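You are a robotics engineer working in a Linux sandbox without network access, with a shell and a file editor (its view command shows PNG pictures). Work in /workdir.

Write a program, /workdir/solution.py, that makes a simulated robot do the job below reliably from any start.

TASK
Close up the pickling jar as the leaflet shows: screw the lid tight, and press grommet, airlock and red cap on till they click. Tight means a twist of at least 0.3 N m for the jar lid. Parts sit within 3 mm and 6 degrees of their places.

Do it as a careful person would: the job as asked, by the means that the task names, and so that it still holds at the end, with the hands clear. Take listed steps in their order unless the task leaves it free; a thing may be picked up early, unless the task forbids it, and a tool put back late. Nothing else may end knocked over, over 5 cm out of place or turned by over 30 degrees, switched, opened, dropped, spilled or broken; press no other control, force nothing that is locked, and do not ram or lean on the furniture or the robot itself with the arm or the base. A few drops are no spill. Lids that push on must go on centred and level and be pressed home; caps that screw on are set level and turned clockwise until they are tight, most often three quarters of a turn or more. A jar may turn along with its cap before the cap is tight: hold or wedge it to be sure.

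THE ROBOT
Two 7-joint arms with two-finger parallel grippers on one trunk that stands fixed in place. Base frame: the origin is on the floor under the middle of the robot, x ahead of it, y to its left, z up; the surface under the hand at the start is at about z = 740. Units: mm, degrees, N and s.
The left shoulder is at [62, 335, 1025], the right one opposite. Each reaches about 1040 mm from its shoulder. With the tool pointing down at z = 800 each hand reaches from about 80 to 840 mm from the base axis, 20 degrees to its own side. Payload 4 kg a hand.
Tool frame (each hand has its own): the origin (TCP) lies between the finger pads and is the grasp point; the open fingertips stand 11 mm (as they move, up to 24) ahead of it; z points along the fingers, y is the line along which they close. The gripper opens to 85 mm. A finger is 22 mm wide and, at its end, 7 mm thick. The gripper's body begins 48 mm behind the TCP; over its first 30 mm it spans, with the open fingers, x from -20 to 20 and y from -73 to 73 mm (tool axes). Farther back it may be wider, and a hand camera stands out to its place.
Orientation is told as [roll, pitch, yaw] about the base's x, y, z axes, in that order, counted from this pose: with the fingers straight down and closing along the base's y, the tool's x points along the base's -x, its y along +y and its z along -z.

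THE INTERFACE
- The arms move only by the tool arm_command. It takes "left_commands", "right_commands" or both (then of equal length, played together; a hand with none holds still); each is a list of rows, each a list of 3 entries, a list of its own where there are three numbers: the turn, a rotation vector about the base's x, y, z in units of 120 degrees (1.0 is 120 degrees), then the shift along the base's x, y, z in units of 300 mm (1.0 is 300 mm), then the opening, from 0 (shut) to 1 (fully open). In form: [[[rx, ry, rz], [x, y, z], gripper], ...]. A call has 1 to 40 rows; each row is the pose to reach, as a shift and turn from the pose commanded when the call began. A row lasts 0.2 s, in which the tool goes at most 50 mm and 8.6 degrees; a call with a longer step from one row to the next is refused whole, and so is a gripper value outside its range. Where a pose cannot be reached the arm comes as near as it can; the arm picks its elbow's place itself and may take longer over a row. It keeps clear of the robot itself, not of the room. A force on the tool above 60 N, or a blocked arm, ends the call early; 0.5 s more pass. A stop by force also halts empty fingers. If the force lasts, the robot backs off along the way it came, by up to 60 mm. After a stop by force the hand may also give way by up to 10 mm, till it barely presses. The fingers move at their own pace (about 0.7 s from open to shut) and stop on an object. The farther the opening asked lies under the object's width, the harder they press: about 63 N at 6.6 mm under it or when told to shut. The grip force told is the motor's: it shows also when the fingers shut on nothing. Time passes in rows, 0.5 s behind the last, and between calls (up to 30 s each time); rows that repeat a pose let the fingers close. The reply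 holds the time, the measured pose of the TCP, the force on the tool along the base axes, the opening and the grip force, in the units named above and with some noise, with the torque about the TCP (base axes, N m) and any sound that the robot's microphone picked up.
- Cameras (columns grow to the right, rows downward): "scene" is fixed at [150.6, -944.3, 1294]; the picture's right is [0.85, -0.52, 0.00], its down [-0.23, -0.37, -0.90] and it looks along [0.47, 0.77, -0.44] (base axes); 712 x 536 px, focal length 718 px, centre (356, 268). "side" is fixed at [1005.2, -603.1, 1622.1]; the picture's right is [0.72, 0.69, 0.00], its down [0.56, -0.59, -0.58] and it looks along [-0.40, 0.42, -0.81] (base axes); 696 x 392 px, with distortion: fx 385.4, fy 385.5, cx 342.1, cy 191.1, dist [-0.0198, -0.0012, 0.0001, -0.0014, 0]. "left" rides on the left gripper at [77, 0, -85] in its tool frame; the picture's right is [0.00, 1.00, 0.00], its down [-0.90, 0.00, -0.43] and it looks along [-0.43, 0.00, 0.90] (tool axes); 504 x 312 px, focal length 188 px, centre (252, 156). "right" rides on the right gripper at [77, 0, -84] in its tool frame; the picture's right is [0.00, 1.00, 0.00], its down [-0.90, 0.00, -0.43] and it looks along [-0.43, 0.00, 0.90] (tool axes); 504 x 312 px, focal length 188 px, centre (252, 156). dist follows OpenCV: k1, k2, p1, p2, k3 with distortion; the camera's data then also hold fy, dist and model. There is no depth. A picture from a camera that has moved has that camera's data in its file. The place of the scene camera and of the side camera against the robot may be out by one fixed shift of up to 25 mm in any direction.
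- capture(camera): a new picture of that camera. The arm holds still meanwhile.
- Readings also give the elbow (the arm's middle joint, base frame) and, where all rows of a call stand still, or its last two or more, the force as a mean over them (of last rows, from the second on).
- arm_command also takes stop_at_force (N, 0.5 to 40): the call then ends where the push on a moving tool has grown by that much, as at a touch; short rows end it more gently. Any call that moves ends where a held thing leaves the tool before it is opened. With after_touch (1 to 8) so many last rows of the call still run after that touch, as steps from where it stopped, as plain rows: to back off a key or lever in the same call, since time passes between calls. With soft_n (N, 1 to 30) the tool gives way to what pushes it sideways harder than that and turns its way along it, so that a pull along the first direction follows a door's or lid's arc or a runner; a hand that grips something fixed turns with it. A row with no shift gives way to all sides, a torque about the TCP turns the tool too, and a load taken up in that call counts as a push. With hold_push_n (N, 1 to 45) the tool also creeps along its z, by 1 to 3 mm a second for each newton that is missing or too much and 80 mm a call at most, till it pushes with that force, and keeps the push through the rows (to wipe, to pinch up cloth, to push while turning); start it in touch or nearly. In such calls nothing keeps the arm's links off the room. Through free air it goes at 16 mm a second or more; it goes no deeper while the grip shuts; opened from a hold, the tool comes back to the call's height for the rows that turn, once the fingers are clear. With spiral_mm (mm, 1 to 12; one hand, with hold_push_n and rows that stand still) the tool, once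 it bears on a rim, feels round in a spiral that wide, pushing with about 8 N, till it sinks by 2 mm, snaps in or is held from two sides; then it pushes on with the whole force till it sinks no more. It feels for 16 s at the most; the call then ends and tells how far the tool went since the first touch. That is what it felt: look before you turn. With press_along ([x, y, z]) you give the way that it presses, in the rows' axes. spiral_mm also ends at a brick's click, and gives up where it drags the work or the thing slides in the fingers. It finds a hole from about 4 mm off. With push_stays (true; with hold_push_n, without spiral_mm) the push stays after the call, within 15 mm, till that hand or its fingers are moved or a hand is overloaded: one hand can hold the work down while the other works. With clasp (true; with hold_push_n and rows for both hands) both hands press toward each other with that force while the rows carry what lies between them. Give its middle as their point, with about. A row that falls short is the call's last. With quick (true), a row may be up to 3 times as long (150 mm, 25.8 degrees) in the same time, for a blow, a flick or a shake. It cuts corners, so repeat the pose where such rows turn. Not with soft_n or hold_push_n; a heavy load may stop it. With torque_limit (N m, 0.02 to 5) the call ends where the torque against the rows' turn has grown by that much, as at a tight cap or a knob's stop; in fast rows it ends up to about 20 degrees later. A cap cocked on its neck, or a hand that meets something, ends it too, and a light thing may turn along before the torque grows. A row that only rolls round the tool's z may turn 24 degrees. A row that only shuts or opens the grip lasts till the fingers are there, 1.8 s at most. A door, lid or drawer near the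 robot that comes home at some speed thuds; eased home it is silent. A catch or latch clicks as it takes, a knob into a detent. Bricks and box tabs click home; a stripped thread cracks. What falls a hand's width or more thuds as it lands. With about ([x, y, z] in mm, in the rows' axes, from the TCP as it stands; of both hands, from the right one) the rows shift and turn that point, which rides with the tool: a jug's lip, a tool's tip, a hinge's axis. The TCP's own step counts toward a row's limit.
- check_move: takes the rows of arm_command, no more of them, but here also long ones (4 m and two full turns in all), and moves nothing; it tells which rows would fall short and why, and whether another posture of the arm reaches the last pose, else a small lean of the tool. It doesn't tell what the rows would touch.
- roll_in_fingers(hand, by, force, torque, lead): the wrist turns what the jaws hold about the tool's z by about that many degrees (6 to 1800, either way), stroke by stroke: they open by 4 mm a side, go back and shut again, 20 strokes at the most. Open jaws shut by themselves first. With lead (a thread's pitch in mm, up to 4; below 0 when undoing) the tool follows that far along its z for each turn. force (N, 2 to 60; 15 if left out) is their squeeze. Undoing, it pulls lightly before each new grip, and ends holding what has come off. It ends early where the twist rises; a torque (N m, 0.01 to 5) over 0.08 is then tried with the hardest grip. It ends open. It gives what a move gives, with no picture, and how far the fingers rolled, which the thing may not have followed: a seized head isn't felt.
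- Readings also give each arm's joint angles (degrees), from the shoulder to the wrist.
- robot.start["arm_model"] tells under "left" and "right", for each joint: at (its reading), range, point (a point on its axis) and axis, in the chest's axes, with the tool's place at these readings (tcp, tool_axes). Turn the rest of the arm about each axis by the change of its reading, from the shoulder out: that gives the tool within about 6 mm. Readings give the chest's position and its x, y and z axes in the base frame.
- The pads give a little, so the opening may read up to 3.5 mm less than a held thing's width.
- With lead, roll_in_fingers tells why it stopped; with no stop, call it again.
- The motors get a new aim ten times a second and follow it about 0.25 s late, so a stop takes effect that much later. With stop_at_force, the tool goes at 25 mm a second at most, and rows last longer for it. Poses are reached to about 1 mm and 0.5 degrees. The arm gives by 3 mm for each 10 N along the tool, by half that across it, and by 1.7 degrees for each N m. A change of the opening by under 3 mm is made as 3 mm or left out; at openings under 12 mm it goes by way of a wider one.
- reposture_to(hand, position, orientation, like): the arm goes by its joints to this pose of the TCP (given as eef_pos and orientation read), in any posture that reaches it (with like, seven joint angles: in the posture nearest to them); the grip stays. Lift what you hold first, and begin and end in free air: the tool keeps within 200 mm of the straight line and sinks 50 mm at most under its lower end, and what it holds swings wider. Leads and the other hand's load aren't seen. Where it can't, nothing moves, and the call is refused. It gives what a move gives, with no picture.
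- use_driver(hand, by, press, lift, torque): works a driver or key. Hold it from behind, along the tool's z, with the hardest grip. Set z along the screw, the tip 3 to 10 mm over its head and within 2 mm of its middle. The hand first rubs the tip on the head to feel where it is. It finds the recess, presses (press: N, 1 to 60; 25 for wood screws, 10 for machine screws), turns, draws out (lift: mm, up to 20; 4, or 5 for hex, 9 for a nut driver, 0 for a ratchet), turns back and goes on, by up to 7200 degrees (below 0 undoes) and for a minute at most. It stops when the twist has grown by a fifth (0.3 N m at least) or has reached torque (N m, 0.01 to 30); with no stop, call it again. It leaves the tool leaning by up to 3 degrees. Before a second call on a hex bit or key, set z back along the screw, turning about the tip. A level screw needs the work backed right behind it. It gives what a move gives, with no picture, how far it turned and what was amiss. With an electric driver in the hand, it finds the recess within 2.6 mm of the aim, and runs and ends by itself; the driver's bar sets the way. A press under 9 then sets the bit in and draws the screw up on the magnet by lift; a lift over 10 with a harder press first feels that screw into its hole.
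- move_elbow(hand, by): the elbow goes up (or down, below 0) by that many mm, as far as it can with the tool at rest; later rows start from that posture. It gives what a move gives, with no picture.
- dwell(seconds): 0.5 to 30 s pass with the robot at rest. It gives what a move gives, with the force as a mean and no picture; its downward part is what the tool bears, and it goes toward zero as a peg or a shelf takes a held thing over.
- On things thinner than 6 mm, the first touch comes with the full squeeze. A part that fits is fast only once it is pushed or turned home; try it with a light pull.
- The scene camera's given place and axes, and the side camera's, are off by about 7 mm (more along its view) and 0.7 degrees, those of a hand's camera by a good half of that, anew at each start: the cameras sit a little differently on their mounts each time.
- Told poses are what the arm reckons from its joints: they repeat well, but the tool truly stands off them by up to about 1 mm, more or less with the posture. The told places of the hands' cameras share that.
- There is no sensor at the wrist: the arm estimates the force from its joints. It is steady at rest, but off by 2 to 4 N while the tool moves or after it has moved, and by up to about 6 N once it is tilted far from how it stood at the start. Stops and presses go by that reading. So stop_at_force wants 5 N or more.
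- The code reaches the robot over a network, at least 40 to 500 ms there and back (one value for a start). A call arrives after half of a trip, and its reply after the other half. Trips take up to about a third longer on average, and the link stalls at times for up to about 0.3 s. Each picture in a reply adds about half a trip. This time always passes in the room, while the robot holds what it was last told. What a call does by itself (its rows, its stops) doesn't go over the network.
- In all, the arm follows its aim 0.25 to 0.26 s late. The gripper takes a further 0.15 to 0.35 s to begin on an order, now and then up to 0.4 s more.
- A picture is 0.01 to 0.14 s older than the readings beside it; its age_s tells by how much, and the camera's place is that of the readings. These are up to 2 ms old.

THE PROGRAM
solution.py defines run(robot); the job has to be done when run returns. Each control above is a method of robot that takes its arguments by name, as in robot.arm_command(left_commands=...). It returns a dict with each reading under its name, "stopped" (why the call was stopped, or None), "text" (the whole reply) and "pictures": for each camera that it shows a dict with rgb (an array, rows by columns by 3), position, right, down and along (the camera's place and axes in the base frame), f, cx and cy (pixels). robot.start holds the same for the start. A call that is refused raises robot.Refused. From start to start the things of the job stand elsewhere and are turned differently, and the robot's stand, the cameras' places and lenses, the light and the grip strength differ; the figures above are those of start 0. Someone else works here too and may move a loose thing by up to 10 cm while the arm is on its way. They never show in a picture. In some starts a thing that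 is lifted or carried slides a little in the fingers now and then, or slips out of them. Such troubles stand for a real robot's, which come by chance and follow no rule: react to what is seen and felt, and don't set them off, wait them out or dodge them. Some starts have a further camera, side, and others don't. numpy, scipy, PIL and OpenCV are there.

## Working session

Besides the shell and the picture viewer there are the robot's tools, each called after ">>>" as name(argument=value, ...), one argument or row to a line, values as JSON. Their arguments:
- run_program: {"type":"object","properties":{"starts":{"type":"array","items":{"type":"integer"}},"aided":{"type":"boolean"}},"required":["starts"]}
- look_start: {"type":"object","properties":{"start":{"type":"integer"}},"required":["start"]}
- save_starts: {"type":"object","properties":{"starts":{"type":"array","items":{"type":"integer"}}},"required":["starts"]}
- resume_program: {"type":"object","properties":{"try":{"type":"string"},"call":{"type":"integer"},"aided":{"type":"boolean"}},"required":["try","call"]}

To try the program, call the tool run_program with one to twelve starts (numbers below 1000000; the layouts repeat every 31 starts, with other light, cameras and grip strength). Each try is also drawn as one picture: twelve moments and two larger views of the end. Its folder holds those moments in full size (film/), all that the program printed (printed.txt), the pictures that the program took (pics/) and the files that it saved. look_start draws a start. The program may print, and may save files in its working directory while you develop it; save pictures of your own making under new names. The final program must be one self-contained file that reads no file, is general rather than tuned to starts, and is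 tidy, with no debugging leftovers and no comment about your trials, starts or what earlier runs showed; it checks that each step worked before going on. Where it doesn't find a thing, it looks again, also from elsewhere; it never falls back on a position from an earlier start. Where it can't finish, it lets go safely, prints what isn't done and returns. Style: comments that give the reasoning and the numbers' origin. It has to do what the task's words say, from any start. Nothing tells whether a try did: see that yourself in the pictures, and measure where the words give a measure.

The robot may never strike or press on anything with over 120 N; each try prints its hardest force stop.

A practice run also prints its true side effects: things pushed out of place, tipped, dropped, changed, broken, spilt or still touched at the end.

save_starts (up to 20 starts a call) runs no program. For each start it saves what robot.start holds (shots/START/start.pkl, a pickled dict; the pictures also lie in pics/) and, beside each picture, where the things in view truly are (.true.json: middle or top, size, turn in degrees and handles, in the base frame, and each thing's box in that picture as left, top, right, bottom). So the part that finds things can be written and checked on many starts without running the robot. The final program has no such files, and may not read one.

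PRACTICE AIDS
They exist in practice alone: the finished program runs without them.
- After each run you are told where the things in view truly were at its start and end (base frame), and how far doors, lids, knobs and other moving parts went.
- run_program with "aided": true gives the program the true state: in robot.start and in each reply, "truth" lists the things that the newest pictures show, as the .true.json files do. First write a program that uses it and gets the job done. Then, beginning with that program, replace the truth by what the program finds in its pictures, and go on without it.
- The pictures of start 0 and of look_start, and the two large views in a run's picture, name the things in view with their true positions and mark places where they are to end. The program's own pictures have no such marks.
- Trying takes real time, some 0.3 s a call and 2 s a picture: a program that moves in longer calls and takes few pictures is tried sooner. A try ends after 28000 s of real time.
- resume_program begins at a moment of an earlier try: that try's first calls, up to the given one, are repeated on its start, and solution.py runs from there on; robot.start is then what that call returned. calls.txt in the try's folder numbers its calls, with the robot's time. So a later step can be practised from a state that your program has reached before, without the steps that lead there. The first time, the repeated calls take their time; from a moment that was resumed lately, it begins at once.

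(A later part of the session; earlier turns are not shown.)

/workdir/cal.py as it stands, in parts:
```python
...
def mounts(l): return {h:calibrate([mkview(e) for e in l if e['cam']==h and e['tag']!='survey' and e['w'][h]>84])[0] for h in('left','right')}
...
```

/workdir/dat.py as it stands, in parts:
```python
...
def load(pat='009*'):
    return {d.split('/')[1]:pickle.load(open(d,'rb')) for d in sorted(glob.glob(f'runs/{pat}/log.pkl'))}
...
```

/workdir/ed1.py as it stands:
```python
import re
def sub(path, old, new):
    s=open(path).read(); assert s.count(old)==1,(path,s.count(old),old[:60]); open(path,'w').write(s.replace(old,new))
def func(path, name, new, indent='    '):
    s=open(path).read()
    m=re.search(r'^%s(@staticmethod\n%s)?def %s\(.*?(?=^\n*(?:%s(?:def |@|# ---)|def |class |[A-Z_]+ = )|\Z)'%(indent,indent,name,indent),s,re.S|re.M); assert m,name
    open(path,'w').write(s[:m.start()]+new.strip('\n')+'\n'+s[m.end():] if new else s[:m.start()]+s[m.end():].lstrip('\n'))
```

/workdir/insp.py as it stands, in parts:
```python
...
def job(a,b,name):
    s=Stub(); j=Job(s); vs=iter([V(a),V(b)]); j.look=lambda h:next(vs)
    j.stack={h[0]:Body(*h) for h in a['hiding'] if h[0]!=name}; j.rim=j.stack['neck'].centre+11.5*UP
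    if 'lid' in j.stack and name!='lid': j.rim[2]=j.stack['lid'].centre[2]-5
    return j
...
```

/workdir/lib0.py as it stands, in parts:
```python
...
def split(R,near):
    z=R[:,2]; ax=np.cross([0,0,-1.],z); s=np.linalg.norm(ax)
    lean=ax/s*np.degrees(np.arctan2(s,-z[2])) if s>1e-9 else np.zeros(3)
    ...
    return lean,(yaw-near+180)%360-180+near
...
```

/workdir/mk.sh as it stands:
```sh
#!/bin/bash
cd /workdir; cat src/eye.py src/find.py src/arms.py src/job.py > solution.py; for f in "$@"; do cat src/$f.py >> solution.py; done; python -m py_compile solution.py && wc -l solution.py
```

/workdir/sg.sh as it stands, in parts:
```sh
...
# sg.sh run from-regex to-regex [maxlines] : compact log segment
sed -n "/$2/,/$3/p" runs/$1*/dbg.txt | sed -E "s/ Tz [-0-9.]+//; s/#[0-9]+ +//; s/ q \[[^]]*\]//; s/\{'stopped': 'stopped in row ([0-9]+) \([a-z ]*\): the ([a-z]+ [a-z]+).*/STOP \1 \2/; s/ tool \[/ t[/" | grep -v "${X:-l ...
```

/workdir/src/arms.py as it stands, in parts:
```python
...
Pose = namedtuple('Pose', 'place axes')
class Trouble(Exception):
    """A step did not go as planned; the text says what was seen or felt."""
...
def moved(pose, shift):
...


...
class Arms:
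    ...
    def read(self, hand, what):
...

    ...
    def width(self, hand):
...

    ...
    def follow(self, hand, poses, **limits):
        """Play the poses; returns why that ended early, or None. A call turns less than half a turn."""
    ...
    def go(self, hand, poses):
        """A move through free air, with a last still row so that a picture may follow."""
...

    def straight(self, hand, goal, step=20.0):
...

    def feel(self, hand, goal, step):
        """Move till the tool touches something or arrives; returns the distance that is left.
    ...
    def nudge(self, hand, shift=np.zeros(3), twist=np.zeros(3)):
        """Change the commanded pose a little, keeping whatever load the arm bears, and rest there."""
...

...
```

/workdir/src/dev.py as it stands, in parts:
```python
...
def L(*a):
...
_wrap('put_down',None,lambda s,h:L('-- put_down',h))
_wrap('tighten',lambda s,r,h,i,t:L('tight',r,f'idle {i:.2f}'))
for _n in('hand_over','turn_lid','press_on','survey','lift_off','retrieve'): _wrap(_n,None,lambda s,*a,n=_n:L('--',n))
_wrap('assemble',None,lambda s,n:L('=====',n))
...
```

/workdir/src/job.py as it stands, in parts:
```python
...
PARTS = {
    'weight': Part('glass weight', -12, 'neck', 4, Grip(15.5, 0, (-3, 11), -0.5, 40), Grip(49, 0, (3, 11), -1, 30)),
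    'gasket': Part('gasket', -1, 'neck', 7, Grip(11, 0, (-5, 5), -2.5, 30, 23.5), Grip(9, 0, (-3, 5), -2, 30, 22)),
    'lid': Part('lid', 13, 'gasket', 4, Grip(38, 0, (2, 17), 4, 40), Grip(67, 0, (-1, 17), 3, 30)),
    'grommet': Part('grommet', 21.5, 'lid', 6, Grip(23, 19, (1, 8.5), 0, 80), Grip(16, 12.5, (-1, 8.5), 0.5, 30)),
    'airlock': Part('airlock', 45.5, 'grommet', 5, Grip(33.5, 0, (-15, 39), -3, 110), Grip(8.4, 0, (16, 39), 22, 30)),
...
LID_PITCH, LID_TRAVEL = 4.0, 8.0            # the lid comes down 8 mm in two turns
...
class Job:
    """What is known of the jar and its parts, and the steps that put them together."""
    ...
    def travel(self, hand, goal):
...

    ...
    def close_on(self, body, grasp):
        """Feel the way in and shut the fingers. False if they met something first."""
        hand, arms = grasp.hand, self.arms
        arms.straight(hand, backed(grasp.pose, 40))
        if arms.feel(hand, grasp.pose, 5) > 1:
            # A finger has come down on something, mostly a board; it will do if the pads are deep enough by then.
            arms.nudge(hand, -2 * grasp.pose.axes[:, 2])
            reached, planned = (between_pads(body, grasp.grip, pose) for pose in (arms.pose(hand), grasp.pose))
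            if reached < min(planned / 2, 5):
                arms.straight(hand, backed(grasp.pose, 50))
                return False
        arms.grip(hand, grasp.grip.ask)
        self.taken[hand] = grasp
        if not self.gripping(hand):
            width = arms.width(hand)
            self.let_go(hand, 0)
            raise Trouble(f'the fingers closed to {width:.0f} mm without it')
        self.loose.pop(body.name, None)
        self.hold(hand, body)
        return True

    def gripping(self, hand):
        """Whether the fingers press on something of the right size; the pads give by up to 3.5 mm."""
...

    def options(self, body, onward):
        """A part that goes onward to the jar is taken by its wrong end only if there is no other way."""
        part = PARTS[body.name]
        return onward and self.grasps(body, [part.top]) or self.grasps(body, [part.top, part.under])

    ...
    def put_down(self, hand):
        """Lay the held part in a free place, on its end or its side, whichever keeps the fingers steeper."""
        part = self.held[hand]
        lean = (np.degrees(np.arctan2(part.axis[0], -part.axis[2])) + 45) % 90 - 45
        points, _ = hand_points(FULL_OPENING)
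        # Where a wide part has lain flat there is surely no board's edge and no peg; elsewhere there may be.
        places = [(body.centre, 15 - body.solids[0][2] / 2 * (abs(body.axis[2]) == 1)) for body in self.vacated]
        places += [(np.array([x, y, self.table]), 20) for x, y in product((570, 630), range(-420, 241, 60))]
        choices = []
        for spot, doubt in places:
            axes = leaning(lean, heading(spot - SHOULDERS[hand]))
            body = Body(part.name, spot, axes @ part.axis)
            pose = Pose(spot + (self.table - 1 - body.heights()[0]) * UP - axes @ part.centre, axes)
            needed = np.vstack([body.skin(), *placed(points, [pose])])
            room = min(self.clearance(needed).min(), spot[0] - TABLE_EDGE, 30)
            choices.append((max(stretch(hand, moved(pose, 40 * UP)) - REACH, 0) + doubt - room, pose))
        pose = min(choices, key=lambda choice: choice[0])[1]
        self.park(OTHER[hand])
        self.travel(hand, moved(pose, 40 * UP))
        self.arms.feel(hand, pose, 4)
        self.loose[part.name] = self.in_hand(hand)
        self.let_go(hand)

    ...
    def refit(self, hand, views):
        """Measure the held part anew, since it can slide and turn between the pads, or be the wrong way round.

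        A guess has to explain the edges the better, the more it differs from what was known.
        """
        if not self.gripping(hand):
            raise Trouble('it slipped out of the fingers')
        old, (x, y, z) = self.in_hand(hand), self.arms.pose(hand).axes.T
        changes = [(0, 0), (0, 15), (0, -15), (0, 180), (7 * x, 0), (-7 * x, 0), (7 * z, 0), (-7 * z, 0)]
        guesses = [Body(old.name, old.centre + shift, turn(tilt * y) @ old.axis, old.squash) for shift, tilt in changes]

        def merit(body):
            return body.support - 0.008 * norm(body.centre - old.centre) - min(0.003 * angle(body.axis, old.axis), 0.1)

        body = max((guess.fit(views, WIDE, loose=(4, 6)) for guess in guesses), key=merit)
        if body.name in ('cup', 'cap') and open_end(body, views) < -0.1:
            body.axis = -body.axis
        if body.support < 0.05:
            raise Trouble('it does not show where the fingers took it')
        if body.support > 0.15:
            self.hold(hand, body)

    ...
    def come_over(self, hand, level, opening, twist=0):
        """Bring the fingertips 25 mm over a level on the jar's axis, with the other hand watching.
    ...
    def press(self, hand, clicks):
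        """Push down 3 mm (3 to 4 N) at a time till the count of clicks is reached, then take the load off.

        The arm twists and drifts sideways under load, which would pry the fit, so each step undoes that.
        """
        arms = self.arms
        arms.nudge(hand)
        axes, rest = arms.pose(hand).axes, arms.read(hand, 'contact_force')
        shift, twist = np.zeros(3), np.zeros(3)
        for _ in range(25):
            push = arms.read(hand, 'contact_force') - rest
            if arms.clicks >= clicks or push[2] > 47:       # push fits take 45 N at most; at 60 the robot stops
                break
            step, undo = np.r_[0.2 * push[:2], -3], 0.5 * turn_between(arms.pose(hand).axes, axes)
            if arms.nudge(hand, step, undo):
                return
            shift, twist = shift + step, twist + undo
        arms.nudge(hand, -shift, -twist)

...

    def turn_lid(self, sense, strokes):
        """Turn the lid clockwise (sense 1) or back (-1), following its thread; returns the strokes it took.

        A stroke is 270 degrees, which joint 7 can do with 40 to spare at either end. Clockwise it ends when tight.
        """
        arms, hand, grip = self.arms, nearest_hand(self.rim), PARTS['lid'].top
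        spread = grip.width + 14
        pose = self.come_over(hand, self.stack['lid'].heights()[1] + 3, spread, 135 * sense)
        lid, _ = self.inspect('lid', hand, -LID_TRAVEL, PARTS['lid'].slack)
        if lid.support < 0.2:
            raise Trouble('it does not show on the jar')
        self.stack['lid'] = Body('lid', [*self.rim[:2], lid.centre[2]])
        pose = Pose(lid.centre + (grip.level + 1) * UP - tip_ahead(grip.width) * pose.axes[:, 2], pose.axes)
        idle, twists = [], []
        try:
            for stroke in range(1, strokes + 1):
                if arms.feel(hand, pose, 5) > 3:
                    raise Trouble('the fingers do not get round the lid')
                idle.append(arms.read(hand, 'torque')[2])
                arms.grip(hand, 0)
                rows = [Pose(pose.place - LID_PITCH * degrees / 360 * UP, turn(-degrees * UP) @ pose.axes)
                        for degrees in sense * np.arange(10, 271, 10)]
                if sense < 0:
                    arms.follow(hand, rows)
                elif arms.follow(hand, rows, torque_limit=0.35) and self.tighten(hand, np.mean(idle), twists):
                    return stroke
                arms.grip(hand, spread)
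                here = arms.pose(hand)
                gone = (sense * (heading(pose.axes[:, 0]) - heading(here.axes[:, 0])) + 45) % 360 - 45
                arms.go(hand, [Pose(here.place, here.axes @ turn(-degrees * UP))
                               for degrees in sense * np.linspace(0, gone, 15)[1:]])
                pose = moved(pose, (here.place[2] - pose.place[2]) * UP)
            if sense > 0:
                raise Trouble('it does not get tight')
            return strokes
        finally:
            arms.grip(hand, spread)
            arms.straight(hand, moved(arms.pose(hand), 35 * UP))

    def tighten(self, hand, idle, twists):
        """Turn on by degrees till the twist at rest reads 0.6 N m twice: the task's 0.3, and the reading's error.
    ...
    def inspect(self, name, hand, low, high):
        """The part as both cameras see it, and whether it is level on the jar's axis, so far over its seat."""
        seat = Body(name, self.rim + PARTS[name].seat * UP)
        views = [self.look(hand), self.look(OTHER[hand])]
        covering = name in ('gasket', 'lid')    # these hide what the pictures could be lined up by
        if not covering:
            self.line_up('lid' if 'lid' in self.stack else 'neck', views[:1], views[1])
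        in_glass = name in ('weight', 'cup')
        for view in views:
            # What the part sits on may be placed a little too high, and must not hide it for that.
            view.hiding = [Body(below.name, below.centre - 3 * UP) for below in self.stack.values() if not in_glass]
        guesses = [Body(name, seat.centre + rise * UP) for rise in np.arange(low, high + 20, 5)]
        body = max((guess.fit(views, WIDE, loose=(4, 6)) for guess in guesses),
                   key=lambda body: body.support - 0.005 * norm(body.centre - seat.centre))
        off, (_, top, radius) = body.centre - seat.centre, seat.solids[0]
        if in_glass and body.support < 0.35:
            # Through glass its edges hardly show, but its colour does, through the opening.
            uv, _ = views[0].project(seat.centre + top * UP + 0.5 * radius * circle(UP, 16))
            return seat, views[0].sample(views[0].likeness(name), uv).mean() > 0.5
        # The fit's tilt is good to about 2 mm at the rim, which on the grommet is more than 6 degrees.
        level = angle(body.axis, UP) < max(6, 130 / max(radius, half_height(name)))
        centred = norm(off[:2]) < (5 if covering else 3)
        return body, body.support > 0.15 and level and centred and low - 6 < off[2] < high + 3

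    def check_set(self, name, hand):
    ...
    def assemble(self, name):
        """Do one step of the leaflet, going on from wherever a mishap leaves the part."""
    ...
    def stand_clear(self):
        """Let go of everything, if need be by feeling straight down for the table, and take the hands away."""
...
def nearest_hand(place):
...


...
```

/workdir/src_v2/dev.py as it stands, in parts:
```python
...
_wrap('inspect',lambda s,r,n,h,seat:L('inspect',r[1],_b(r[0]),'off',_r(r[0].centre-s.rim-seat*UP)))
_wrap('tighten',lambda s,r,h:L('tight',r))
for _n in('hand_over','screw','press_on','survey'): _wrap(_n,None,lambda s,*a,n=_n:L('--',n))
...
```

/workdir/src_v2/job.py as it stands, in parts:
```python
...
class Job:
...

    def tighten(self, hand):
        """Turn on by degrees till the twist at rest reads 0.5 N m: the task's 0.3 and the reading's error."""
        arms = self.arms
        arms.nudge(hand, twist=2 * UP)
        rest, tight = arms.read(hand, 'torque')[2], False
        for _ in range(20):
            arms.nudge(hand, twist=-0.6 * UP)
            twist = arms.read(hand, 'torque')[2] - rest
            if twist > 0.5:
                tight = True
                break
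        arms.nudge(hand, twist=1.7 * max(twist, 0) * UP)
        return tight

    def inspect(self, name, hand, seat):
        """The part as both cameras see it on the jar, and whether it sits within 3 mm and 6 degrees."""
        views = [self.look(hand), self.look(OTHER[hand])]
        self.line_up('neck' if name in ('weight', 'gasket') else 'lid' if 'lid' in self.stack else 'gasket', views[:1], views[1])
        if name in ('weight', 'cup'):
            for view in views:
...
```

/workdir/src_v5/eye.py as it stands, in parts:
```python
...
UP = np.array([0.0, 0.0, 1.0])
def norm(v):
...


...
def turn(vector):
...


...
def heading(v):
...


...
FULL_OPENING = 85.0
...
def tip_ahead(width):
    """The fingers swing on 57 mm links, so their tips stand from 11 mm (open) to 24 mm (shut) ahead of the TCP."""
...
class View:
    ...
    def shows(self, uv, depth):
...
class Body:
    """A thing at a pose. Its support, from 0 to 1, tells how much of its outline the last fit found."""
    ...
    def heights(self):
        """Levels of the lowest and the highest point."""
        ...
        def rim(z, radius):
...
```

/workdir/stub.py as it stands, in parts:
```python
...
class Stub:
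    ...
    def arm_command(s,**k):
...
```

```bash
cd /workdir; for n in cup airlock; do python insp.py $n 017 018 019 | sed 's/_start/_/; s/  */ /g; s/\.0,/,/g; s/\.0\]/]/g' | grep -v 2044 | awk '!(/2039|2034/ && /retrieve/ && c[$1]++>0)'; done | cut -c1-150
```

```text
017_190 True true [699, -102, 914] best [-0.1 -1.5 1.2] t0 s0.15 | near [-0.1 -1.5 1.2] t0 s0.15 like 0.99
017_192 True true [699, -99, 914] best [-0.3 0.9 -0.3] t1 s0.15 | near [-0.3 0.9 -0.3] t1 s0.15 like 0.98
017_193 True true [700, -101, 914] best [ 0.3 -0.8 -1.6] t0 s0.11 | near [ 0.3 -0.8 -1.6] t0 s0.11 like 0.86
017_194 True true [699, -101, 914] best [-2.8 -2.1 1.3] t15 s0.18 | near [-2.8 -2.1 1.3] t15 s0.18 like 0.98
017_196 True true [700, -100, 914] best [ 0.2 0.6 -1.9] t1 s0.16 | near [ 0.2 0.6 -1.9] t1 s0.16 like 0.97
017_198 True true [699, -152, 914] best [ 0.3 -1.6 -0.1] t1 s0.15 | near [ 0.3 -1.6 -0.1] t1 s0.15 like 0.98
017_199 True true [701, -100, 914] best [ 1. 0.2 -0.3] t1 s0.13 | near [ 1. 0.2 -0.3] t1 s0.13 like 0.97
017_200 True true [698, -201, 914] best [-0.2 -0.3 0.5] t1 s0.12 | near [-0.2 -0.3 0.5] t1 s0.12 like 0.99
017_201 True true [698, -101, 914] best [-1.1 -0.2 0.4] t0 s0.18 | near [-1.1 -0.2 0.4] t0 s0.18 like 0.98
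018_2031 retrieve False true [559, -176, 756] best [ 0.4 0. -0. ] t0 s0.00 | near [ 0.4 0. -0. ] t0 s0.00 like 0.00
018_2031 True true [698, -100, 914] best [-0.8 0.2 0.4] t2 s0.15 | near [-0.8 0.2 0.4] t2 s0.15 like 0.99
018_2032 retrieve False true [678, -323, 758] best [ 0. -0.1 -0.3] t0 s0.00 | near [ 0. -0.1 -0.3] t0 s0.00 like 0.00
018_2032 True true [701, -149, 914] best [ 0.1 1.7 -1.9] t1 s0.14 | near [ 0.1 1.7 -1.9] t1 s0.14 like 0.98
018_2034 True true [699, -99, 914] best [-0. 1. -0.5] t1 s0.16 | near [-0. 1. -0.5] t1 s0.16 like 0.96
018_2037 True true [698, -99, 914] best [-1.2 1.9 0.2] t1 s0.15 | near [-1.2 1.9 0.2] t1 s0.15 like 0.99
019_265695 True true None best [ 1.7 -0.2 -1. ] t0 s0.11 | near [ 1.7 -0.2 -1. ] t0 s0.11 like 0.98
019_35651 True true None best [ 0. 0.9 -0.7] t1 s0.16 | near [ 0. 0.9 -0.7] t1 s0.16 like 0.97
019_544608 True true None best [ 1.4 0.1 -0.3] t1 s0.15 | near [ 1.4 0.1 -0.3] t1 s0.15 like 0.99
019_638965 True true None best [-3.6 -3.1 0.5] t17 s0.21 | near [-3.6 -3.1 0.5] t17 s0.21 like 0.97
019_668545 retrieve False true None best [ 0.8 0.6 -1.1] t0 s0.00 | near [ 0.8 0.6 -1.1] t0 s0.00 like 0.00
019_668545 retrieve False true None best [ 0.1 -0.1 0.1] t0 s0.00 | near [ 0.1 -0.1 0.1] t0 s0.00 like 0.00
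019_668545 retrieve False true None best [-0. 0.3 0.3] t0 s0.00 | near [-0. 0.3 0.3] t0 s0.00 like 0.00
019_668545 retrieve False true None best [ 0. -0.2 -0.3] t0 s0.00 | near [ 0. -0.2 -0.3] t0 s0.00 like 0.00
019_668545 retrieve False true None best [ 0. -0. -0.2] t0 s0.00 | near [ 0. -0. -0.2] t0 s0.00 like 0.00
019_707547 True true None best [-2.5 -2. 0.9] t12 s0.17 | near [-2.5 -2. 0.9] t12 s0.17 like 0.98
019_757783 retrieve False true None best [ 0.7 -0.1 -0.3] t0 s0.00 | near [ 0.7 -0.1 -0.3] t0 s0.00 like 0.00
019_757783 True true None best [-3.2 0.5 -0.5] t7 s0.23 | near [-3.2 0.5 -0.5] t7 s0.23 like 1.00
019_759713 True true None best [-3.9 -0.4 3.2] t16 s0.17 | near [-5. -0.7 -0.1] t15 s0.17 like 0.99
019_813965 True true None best [ 0.3 -0.7 0.1] t0 s0.14 | near [ 0.3 -0.7 0.1] t0 s0.14 like 0.99
019_859818 True true None best [ 2.7 0.6 -0.8] t2 s0.11 | near [ 2.7 0.6 -0.8] t2 s0.11 like 0.95
019_860999 True true None best [0.2 0.7 0.6] t1 s0.13 | near [0.2 0.7 0.6] t1 s0.13 like 0.98
017_190 retrieve False true [776, -309, 765] best [-4.3 -1.9 -2. ] t4 s0.06 | near [-4.3 -1.9 -2. ] t4 s0.06 like 0.48
017_190 True true [700, -101, 902] best [ 0.8 -0.9 1.4] t2 s0.32 | near [ 0.8 -0.9 1.4] t2 s0.32 like 0.73
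017_192 True true [700, -100, 902] best [ 0.8 -0.1 1.6] t1 s0.35 | near [ 0.8 -0. 1.5] t0 s0.34 like 0.67
017_193 True true [700, -100, 902] best [0.8 0.5 0.9] t0 s0.28 | near [0.8 0.5 0.8] t0 s0.28 like 0.92
017_194 True true [700, -100, 902] best [ 1.3 -0.6 0.7] t3 s0.26 | near [ 1.2 -0.6 0.7] t3 s0.25 like 0.48
017_196 True true [700, -100, 902] best [0.5 1. 1.3] t2 s0.16 | near [0.5 0.9 1.3] t2 s0.16 like 0.88
017_198 True true [700, -150, 902] best [1.2 0. 1.3] t1 s0.27 | near [1.2 0. 1.2] t1 s0.27 like 0.93
017_199 True true [700, -101, 902] best [ 0.4 -0.3 2. ] t1 s0.30 | near [ 0.5 -0.4 1.7] t1 s0.29 like 0.65
017_200 True true [700, -200, 902] best [ 1.2 -0.6 1.2] t1 s0.31 | near [ 1.2 -0.6 1.1] t1 s0.31 like 0.72
017_201 True true [700, -101, 902] best [0.2 0.9 2.1] t1 s0.33 | near [0.2 0.9 2.1] t1 s0.33 like 0.89
018_2031 retrieve False true [567, -319, 757] best [2.3 0.5 2. ] t6 s0.06 | near [2.3 0.5 2. ] t6 s0.06 like 0.50
018_2031 True true [700, -100, 902] best [0.7 0.6 1.1] t2 s0.38 | near [0.7 0.6 1. ] t3 s0.38 like 0.74
018_2032 True true [700, -150, 902] best [-0.2 -1.2 3.1] t2 s0.19 | near [-0.1 -1.2 3. ] t2 s0.19 like 0.44
018_2034 True true [700, -100, 902] best [-0.6 -0.2 1.3] t2 s0.35 | near [-0.6 -0.2 1.3] t2 s0.35 like 0.87
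018_2037 True true [700, -100, 902] best [ 1.4 -0.1 1.1] t1 s0.32 | near [ 1.4 -0.1 1.1] t1 s0.32 like 0.82
018_2039 retrieve False true [823, -195, 779] best [0. 0.3 3.5] t9 s0.05 | near [0. 0.3 3.5] t9 s0.05 like 0.46
019_265695 True true None best [ 1. -0.6 0.9] t1 s0.36 | near [ 1. -0.6 0.9] t1 s0.36 like 0.82
019_35651 True true None best [ 0.7 -0.2 2. ] t2 s0.34 | near [ 0.7 -0.2 2. ] t2 s0.34 like 0.86
019_544608 True true None best [0.4 0.3 1.5] t1 s0.32 | near [0.4 0.3 1.5] t1 s0.32 like 0.95
019_638965 True true None best [-0.5 0.6 1.8] t1 s0.36 | near [-0.5 0.6 1.8] t1 s0.36 like 0.94
019_668545 True true None best [0.8 0.4 0.9] t1 s0.32 | near [0.8 0.4 0.9] t1 s0.32 like 0.92
019_707547 True true None best [1. 0. 1.] t2 s0.33 | near [1. 0. 1.] t2 s0.33 like 0.70
019_757783 True true None best [0. 0.6 1.6] t1 s0.32 | near [0.2 0.7 1.5] t1 s0.32 like 0.86
019_759713 True true None best [1.4 0.4 1.3] t1 s0.29 | near [1.5 0.4 1.2] t1 s0.28 like 0.70
019_813965 True true None best [2. 0.3 0.1] t0 s0.16 | near [2. 0.3 0.1] t0 s0.16 like 0.75
019_859818 True true None best [ 0.5 -0.8 1.1] t3 s0.30 | near [ 0.5 -0.8 1. ] t3 s0.30 like 0.79
019_860999 True true None best [-0.1 0. 1.4] t1 s0.40 | near [-0.1 0. 1.4] t1 s0.40 like 0.93
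```

```bash
cd /workdir; for n in gasket lid grommet cap; do python insp.py $n 018 019_start859818 | sed 's/_start/_/; s/  */ /g; s/\.0,/,/g; s/\.0\]/]/g' | grep retrieve | awk '!(c[$1]++>0)' | sed "s/^/$n /"; done | cut -c1-150; cat > z6.py <<'EOF'
from ed1 import *
J='src/job.py'
sub(J,'''        covering = name in ('gasket', 'lid')    # these hide what the pictures could be lined up by
        if not covering:
''','''        if name not in ('gasket', 'lid'):       # these hide what the pictures could be lined up by
''')
sub(J,'''        centred = norm(off[:2]) < (5 if covering else 3)
        return body, body.support > 0.15 and level and centred and low - 6 < off[2] < high + 3
''','''        return body, body.support > 0.1 and level and norm(off[:2]) < 5 and low - 6 < off[2] < high + 3
''')
sub(J,'''        if in_glass and body.support < 0.35:
            # Through glass its edges hardly show, but its colour does, through the opening.
''','''        if in_glass and body.support < (0.45 if name == 'weight' else 0.35):
            # Through glass its edges hardly show, and the neck's pass for the weight's. But its colour shows.
''')
sub(J,'''        changes = [(0, 0), (0, 15), (0, -15), (0, 180), (7 * x, 0), (-7 * x, 0), (7 * z, 0), (-7 * z, 0)]
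''','''        changes = [(0, 0), (0, 15), (0, -15), (7 * x, 0), (-7 * x, 0), (7 * z, 0), (-7 * z, 0)]
        if old.name != 'grommet':       # its ends differ so much that the grip has told which one it holds
            changes.append((0, 180))
''')
sub(J,'''        self.travel(hand, moved(pose, 40 * UP))
        self.arms.feel(hand, pose, 4)
''','''        self.travel(hand, moved(pose, 40 * UP))
        self.check_grip(hand)
        self.arms.feel(hand, pose, 4)
''')
sub(J,'''        if not self.gripping(hand):
            raise Trouble('it slipped out of the fingers')
        old,''','''        self.check_grip(hand)
        old,''')
sub(J,'''            if not self.gripping(hand):
                raise Trouble('it slipped out of the fingers')
            if arms.clicks''','''            self.check_grip(hand)
            if arms.clicks''')
sub(J,'''    def options(self, body, onward):
''','''    def check_grip(self, hand):
        if not self.gripping(hand):
            raise Trouble(f'the {PARTS[self.held[hand].name].label} slipped out of the fingers')

    def options(self, body, onward):
''')
func(J,'turn_lid','''
    def turn_lid(self, sense, strokes):
        """Turn the lid clockwise (sense 1) or back (-1), following its thread; returns the strokes it took.

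        A stroke is 270 degrees, which joint 7 can do with 40 to spare at either end. Clockwise it ends when tight.
        The stop comes late, so the lid is run down by its narrow boss, where the fingers slide before the thread strips.
        """
        arms, hand, grip = self.arms, nearest_hand(self.rim), PARTS['lid'].top
        spread = grip.width + 14
        pose = self.come_over(hand, self.stack['lid'].heights()[1] + 3, spread, 135 * sense)
        lid, _ = self.inspect('lid', hand, -LID_TRAVEL, PARTS['lid'].slack)
        if lid.support < 0.2:
            raise Trouble('it does not show on the jar')
        self.stack['lid'] = Body('lid', [*self.rim[:2], lid.centre[2]])
        pose = Pose(lid.centre + (grip.level + 1) * UP - tip_ahead(grip.width) * pose.axes[:, 2], pose.axes)
        try:
            for stroke in range(1, strokes + 1):
                self.grip_lid(hand, pose)
                rows = [Pose(pose.place - LID_PITCH * degrees / 360 * UP, turn(-degrees * UP) @ pose.axes)
                        for degrees in sense * np.arange(10, 271, 10)]
                if sense < 0:
                    arms.follow(hand, rows)
                elif arms.follow(hand, rows, torque_limit=0.35) and self.tighten(hand):
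                    return stroke
                arms.grip(hand, spread)
                here = arms.pose(hand)
                gone = (sense * (heading(pose.axes[:, 0]) - heading(here.axes[:, 0])) + 45) % 360 - 45
                arms.go(hand, [Pose(here.place, here.axes @ turn(-degrees * UP))
                               for degrees in sense * np.linspace(0, gone, 15)[1:]])
                pose = moved(pose, (here.place[2] - pose.place[2]) * UP)
            if sense > 0:
                raise Trouble('it does not get tight')
            return strokes
        finally:
            arms.grip(hand, max(arms.width(hand), spread))
            arms.straight(hand, moved(arms.pose(hand), 35 * UP))

    def grip_lid(self, hand, pose):
        """Feel down round the lid on the jar and shut the fingers; returns the twist that is read without load."""
        if self.arms.feel(hand, pose, 5) > 3:
            raise Trouble('the fingers do not get round the lid')
        idle = self.arms.read(hand, 'torque')[2]
        self.arms.grip(hand, 0)
        return (idle + self.arms.read(hand, 'torque')[2]) / 2
''')
func(J,'tighten','''
    def tighten(self, hand):
        """Turn on by degrees till the twist at rest reads 0.6 N m twice: the task's 0.3, and the reading's error.

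        For this the lid is taken by its skirt, 20 mm farther down, where even a weak grip has the leverage.
        25 degrees take up the jar's play in its holder and the arm's give; a lid that turns so far is not tight yet.
        """
        arms, spread = self.arms, PARTS['lid'].under.width + 14
        arms.grip(hand, spread)
        boss = arms.pose(hand)
        idle, twists = self.grip_lid(hand, moved(boss, -20 * UP)), [0.0, 0.0]
        while min(twists[-2:]) < 0.6 and len(twists) < 38:
            arms.nudge(hand, twist=-0.7 * (twists[-1] < 0.6) * UP)
            twists.append(arms.read(hand, 'torque')[2] - idle)
        arms.nudge(hand, twist=1.7 * max(twists[-1], 0) * UP)       # the arm is wound up by 1.7 degrees per N m
        arms.grip(hand, spread)
        arms.straight(hand, boss)
        return min(twists[-2:]) >= 0.6
''')
sub('src/dev.py',"lambda s,r,h,i,t:L('tight',r,f'idle {i:.2f}')","lambda s,r,h:L('tight',r)")
EOF
python z6.py; ./mk.sh dev; sed -n 85,92p runs/019_start370416/calls.txt | cut -c1-200
```

```text
gasket 018_2032 retrieve False true [734, -36, 745] best [ 0. 1.2 -0.2] t0 s0.00 | near [ 0. 1.2 -0.2] t0 s0.00 like 0.00
gasket 018_2039 retrieve False true [589, -168, 745] best [-3. -3.3 3.1] t0 s0.03 | near [-3. -3.3 3.1] t0 s0.03 like 0.00
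gasket 018_2042 retrieve False true [574, 70, 750] best [-0.1 0.7 -0.1] t0 s0.00 | near [-0.1 0.7 -0.1] t0 s0.00 like 0.00
gasket 018_2044 retrieve True true [701, -152, 857] best [-0.1 -0.9 2.9] t5 s0.61 | near [-0.1 -0.9 2.9] t5 s0.61 like 0.00
gasket 019_859818 retrieve False true None best [-3.6 0. 1.6] t1 s0.01 | near [-3.6 0. 1.6] t1 s0.01 like 0.00
lid 018_2034 retrieve False true [690, 63, 765] best [-1.8 -0.1 0.9] t3 s0.05 | near [-1.8 -0.1 0.9] t3 s0.05 like 0.04
lid 018_2040 retrieve False true None best [-3.8 3.3 -1.3] t5 s0.06 | near [-3.6 3. -2.9] t6 s0.06 like 0.02
lid 018_2044 retrieve True true [700, -150, 868] best [-0. 1.3 1.1] t1 s0.62 | near [-0. 1.3 1.1] t1 s0.62 like 0.88
grommet 018_2037 retrieve False true [603, -205, 748] best [-2.7 -2.5 6.2] t1 s0.02 | near [ 3.1 1.6 -9.4] t2 s0.00 like 0.22
cap 018_2034 retrieve False true [2340, -1708, 20] best [ 0.7 -0.2 -0.3] t0 s0.00 | near [ 0.7 -0.2 -0.3] t0 s0.00 like 0.01
1689 solution.py
85 191.4 s arm_command
86 193.4 s arm_command
87 194.8 s arm_command
88 196.7 s arm_command
89 197.0 s capture
90 197.6 s capture
91 203.1 s arm_command
92 203.5 s capture
```

```bash
cd /workdir; cat > z7.py <<'EOF'
from ed1 import *
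J='src/job.py'
sub(J,"            arms.grip(hand, max(arms.width(hand), spread))\n","            arms.grip(hand, FULL_OPENING)\n")
sub(J,'''        arms, spread = self.arms, PARTS['lid'].under.width + 14
        arms.grip(hand, spread)
        boss''','''        arms = self.arms
        arms.grip(hand, FULL_OPENING)
        boss''')
sub(J,'''        arms.grip(hand, spread)
        arms.straight(hand, boss)''','''        arms.grip(hand, FULL_OPENING)
        arms.straight(hand, boss)''')
sub(J,"        The stop comes late, so the lid is run down by its narrow boss, where the fingers slide before the thread strips.","        That stop comes late, so the lid is run down by its narrow boss, where the fingers slide and spare the thread.")
EOF
python z7.py; cat > src/res.py <<'EOF'


def _run(robot):
    name, steps = open('/workdir/resume.txt').read().split()[:1][0], open('/workdir/resume.txt').read().split()[1:]
    l=pickle.load(open(f'/workdir/runs/{name}/log.pkl','rb')); now=robot.start['time_s']
    old=[e for e in l if float(e['tag'].split()[-1][:-1])<=now+.6]
    job=Job(robot)
    for e in old: job.mounts[e['cam']]=e['mount']
    job.stack={h[0]:Body(*h[:3]) for h in old[-1]['hiding']}; job.rim=job.stack['neck'].centre+11.5*UP; job.table=job.rim[2]-115
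    if steps[0]=='+lid': job.stack['lid']=Body('lid',job.rim+13*UP); steps[0]='lid'
    job.arms.reading=robot.arm_command(left_commands=[[[0,0,0],[0,0,0],1]],right_commands=[[[0,0,0],[0,0,0],1]])
    for s in steps: print(s,job.assemble(s))
    job.stand_clear()
EOF
echo "019_start370416 +lid" > resume.txt; ./mk.sh dev res; awk 'length>120' src/job.py
```

```text
1702 solution.py
```

>>> resume_program(
  try="019_start370416",
  call=88,
)

```text
start 370416: the program ran to its end; ended at 293 s after 42 calls; force stops 0; side effects: none; picture: runs/020_start370416/film.png
truly, at the start (base frame, mm): glass weight middle [579.0, -146.0, 751.0], turned -155.0 degrees; jar gasket middle [562.0, 79.0, 753.0], turned 177.0 degrees; float cup middle [679.0, -87.0, 756.0], turned 172.0 degrees; jar lid middle [558.0, -14.0, 764.0], turned -178.0 degrees; grommet middle [551.0, -223.0, 748.0], turned 12.0 degrees; airlock middle [673.0, -313.0, 765.0], turned 36.0 degrees; airlock cap middle [622.0, -470.0, 754.0], turned -45.0 degrees; lid board middle [651.0, 67.0, 744.0], turned -81.0 degrees; pickling jar middle [700.0, -200.0, 797.0], turned -90.0 degrees; spout middle [576.0, -725.0, 801.0], turned -90.0 degrees; pickling jar leaflet middle [901.0, 20.0, 873.0], turned -87.0 degrees
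truly, at the end (base frame, mm): glass weight middle [700.0, -199.0, 843.0], turned -146.0 degrees; jar gasket middle [700.0, -200.0, 854.0], turned 155.0 degrees; float cup middle [679.0, -87.0, 756.0], turned 172.0 degrees; jar lid middle [700.0, -200.0, 860.0], turned 161.0 degrees; grommet middle [551.0, -223.0, 748.0], turned 12.0 degrees; airlock middle [673.0, -313.0, 765.0], turned 36.0 degrees; airlock cap middle [622.0, -470.0, 754.0], turned -45.0 degrees; airlock board middle [707.0, -397.0, 757.0], turned -88.0 degrees; pickling jar middle [700.0, -200.0, 797.0], turned -94.0 degrees; spout middle [576.0, -725.0, 801.0], turned -90.0 degrees; carbon cartridge middle [685.0, -695.0, 785.0], turned -90.0 degrees; lid board middle [651.0, 67.0, 744.0], turned -81.0 degrees
lid True
```

```bash
cd /workdir; sed -E "s/ q \[[^]]*\]//; s/'stopped': 'stopped in//; s/; the commanded.*//; s/#[0-9]+ +\. r//" runs/020*/dbg.txt | tail -28 | cut -c1-150
```

```text
242s  8 [699.2,-200.5,887.9] [0.2,-0.1,-148.7] F [0.1,0.6,0.6] Tz -0.03 w 52.0 0.1 
245s  7 [699.4,-200.5,888.1] [0.2,0.0,-33.1] F [0.7,2.0,0.5] Tz -0.05 w 52.0 0.0 
246s  1 [699.3,-200.5,888.3] [0.2,-0.1,-33.2] F [0.7,2.3,0.3] Tz -0.06 w 52.0 0.1 
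248s  1 [698.9,-200.1,888.0] [-0.3,0.0,-33.2] F [-1.0,1.7,0.7] Tz -0.03 w 37.6 30.4 
252s  15 [700.2,-200.4,886.6] [0.0,-0.1,176.7] F [2.7,0.7,-0.7] Tz -0.05 w 37.6 30.1 
254s  12 [698.6,-199.5,886.6] [0.2,0.0,126.0] F [-0.1,0.2,1.1] Tz -0.18 w 36.4 26.9 { row 6 (right hand): the torque grew by the amount asked
256s  1 [698.7,-199.2,886.6] [0.2,-0.1,126.0] F [1.3,0.0,1.2] Tz -0.15 w 85.2 0.0 
258s  5 [698.3,-198.6,866.1] [0.3,-0.1,126.0] F [0.6,0.6,1.5] Tz -0.05 w 85.2 0.1 
260s  1 [698.0,-198.8,866.2] [0.3,-0.1,126.0] F [-0.2,-0.4,1.5] Tz -0.05 w 66.4 30.7 
261s  3 [698.3,-198.6,866.2] [0.3,-0.1,125.6] F [-2.4,1.6,1.1] Tz -0.08 w 66.4 30.8 
263s  3 [698.4,-198.4,866.2] [0.3,-0.1,124.9] F [0.6,-0.1,1.3] Tz -0.04 w 66.4 30.6 
264s  3 [698.3,-198.3,866.2] [0.3,-0.1,124.5] F [0.9,0.2,0.6] Tz -0.07 w 66.4 30.2 
266s  3 [698.3,-198.3,866.2] [0.3,-0.1,124.5] F [1.4,0.7,-0.2] Tz 0.26 w 66.4 30.6 
267s  3 [698.3,-198.3,866.2] [0.3,-0.1,124.2] F [1.8,-0.8,1.1] Tz 0.82 w 66.4 30.8 
269s  3 [698.3,-198.3,866.2] [0.3,-0.1,123.9] F [1.8,0.7,-0.1] Tz 0.47 w 66.4 31.4 
270s  3 [698.3,-198.2,866.1] [0.3,-0.1,123.4] F [2.3,-0.7,1.1] Tz 0.65 w 66.4 30.6 
272s  3 [698.3,-198.2,866.1] [0.4,-0.1,123.1] F [2.1,-0.6,1.1] Tz 0.57 w 66.4 31.0 
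273s  3 [698.3,-198.3,866.1] [0.3,-0.1,123.0] F [2.4,2.1,-0.5] Tz -0.1 w 66.4 31.0 
274s  1 [698.3,-198.7,866.0] [0.4,-0.1,123.0] F [0.1,0.8,-0.2] Tz -0.16 w 85.2 0.0 
276s  3 [698.9,-199.1,887.2] [0.0,0.2,125.9] F [0.1,0.7,0.4] Tz -0.27 w 85.2 0.1 
276s #36 tight True
277s  3 [699.5,-199.4,922.7] [0.0,0.2,125.9] F [0.5,0.6,0.3] Tz -0.08 w 85.2 0.0 
277s #39 inspect True lid [699.6,-199.5,859.5] tilt 1.3 sup 0.65 off [1.4,1.4,-7.6]
284s #40   . l 22 [449.9,385.2,980.3] [0.0,24.8,179.9] F [1.4,-2.7,0.0] Tz 0.19 w 85.2 0.1 
288s  15 [449.6,-385.1,979.4] [0.1,24.7,-179.9] F [0.9,1.8,-0.2] Tz -0.11 w 85.2 0.1 
292s  0 [449.8,-385.1,980.4] [0.2,0.0,180.0] F [-0.5,-0.2,0.0] Tz -0.12 w 85.2 0.0 
292s #42 -- untwist right
292s #42 cpu 1
```

```bash
cd /workdir; ./mk.sh dev; python -c "
import random
random.seed(6)
print([31*random.randrange(200,30000)+L for L in (9,11,18,20,21,23,26,30,28,4,6,7)])"
```

```text
1689 solution.py
[812085, 589073, 841141, 88060, 498904, 780479, 271958, 43616, 6662, 154074, 679495, 601934]
```

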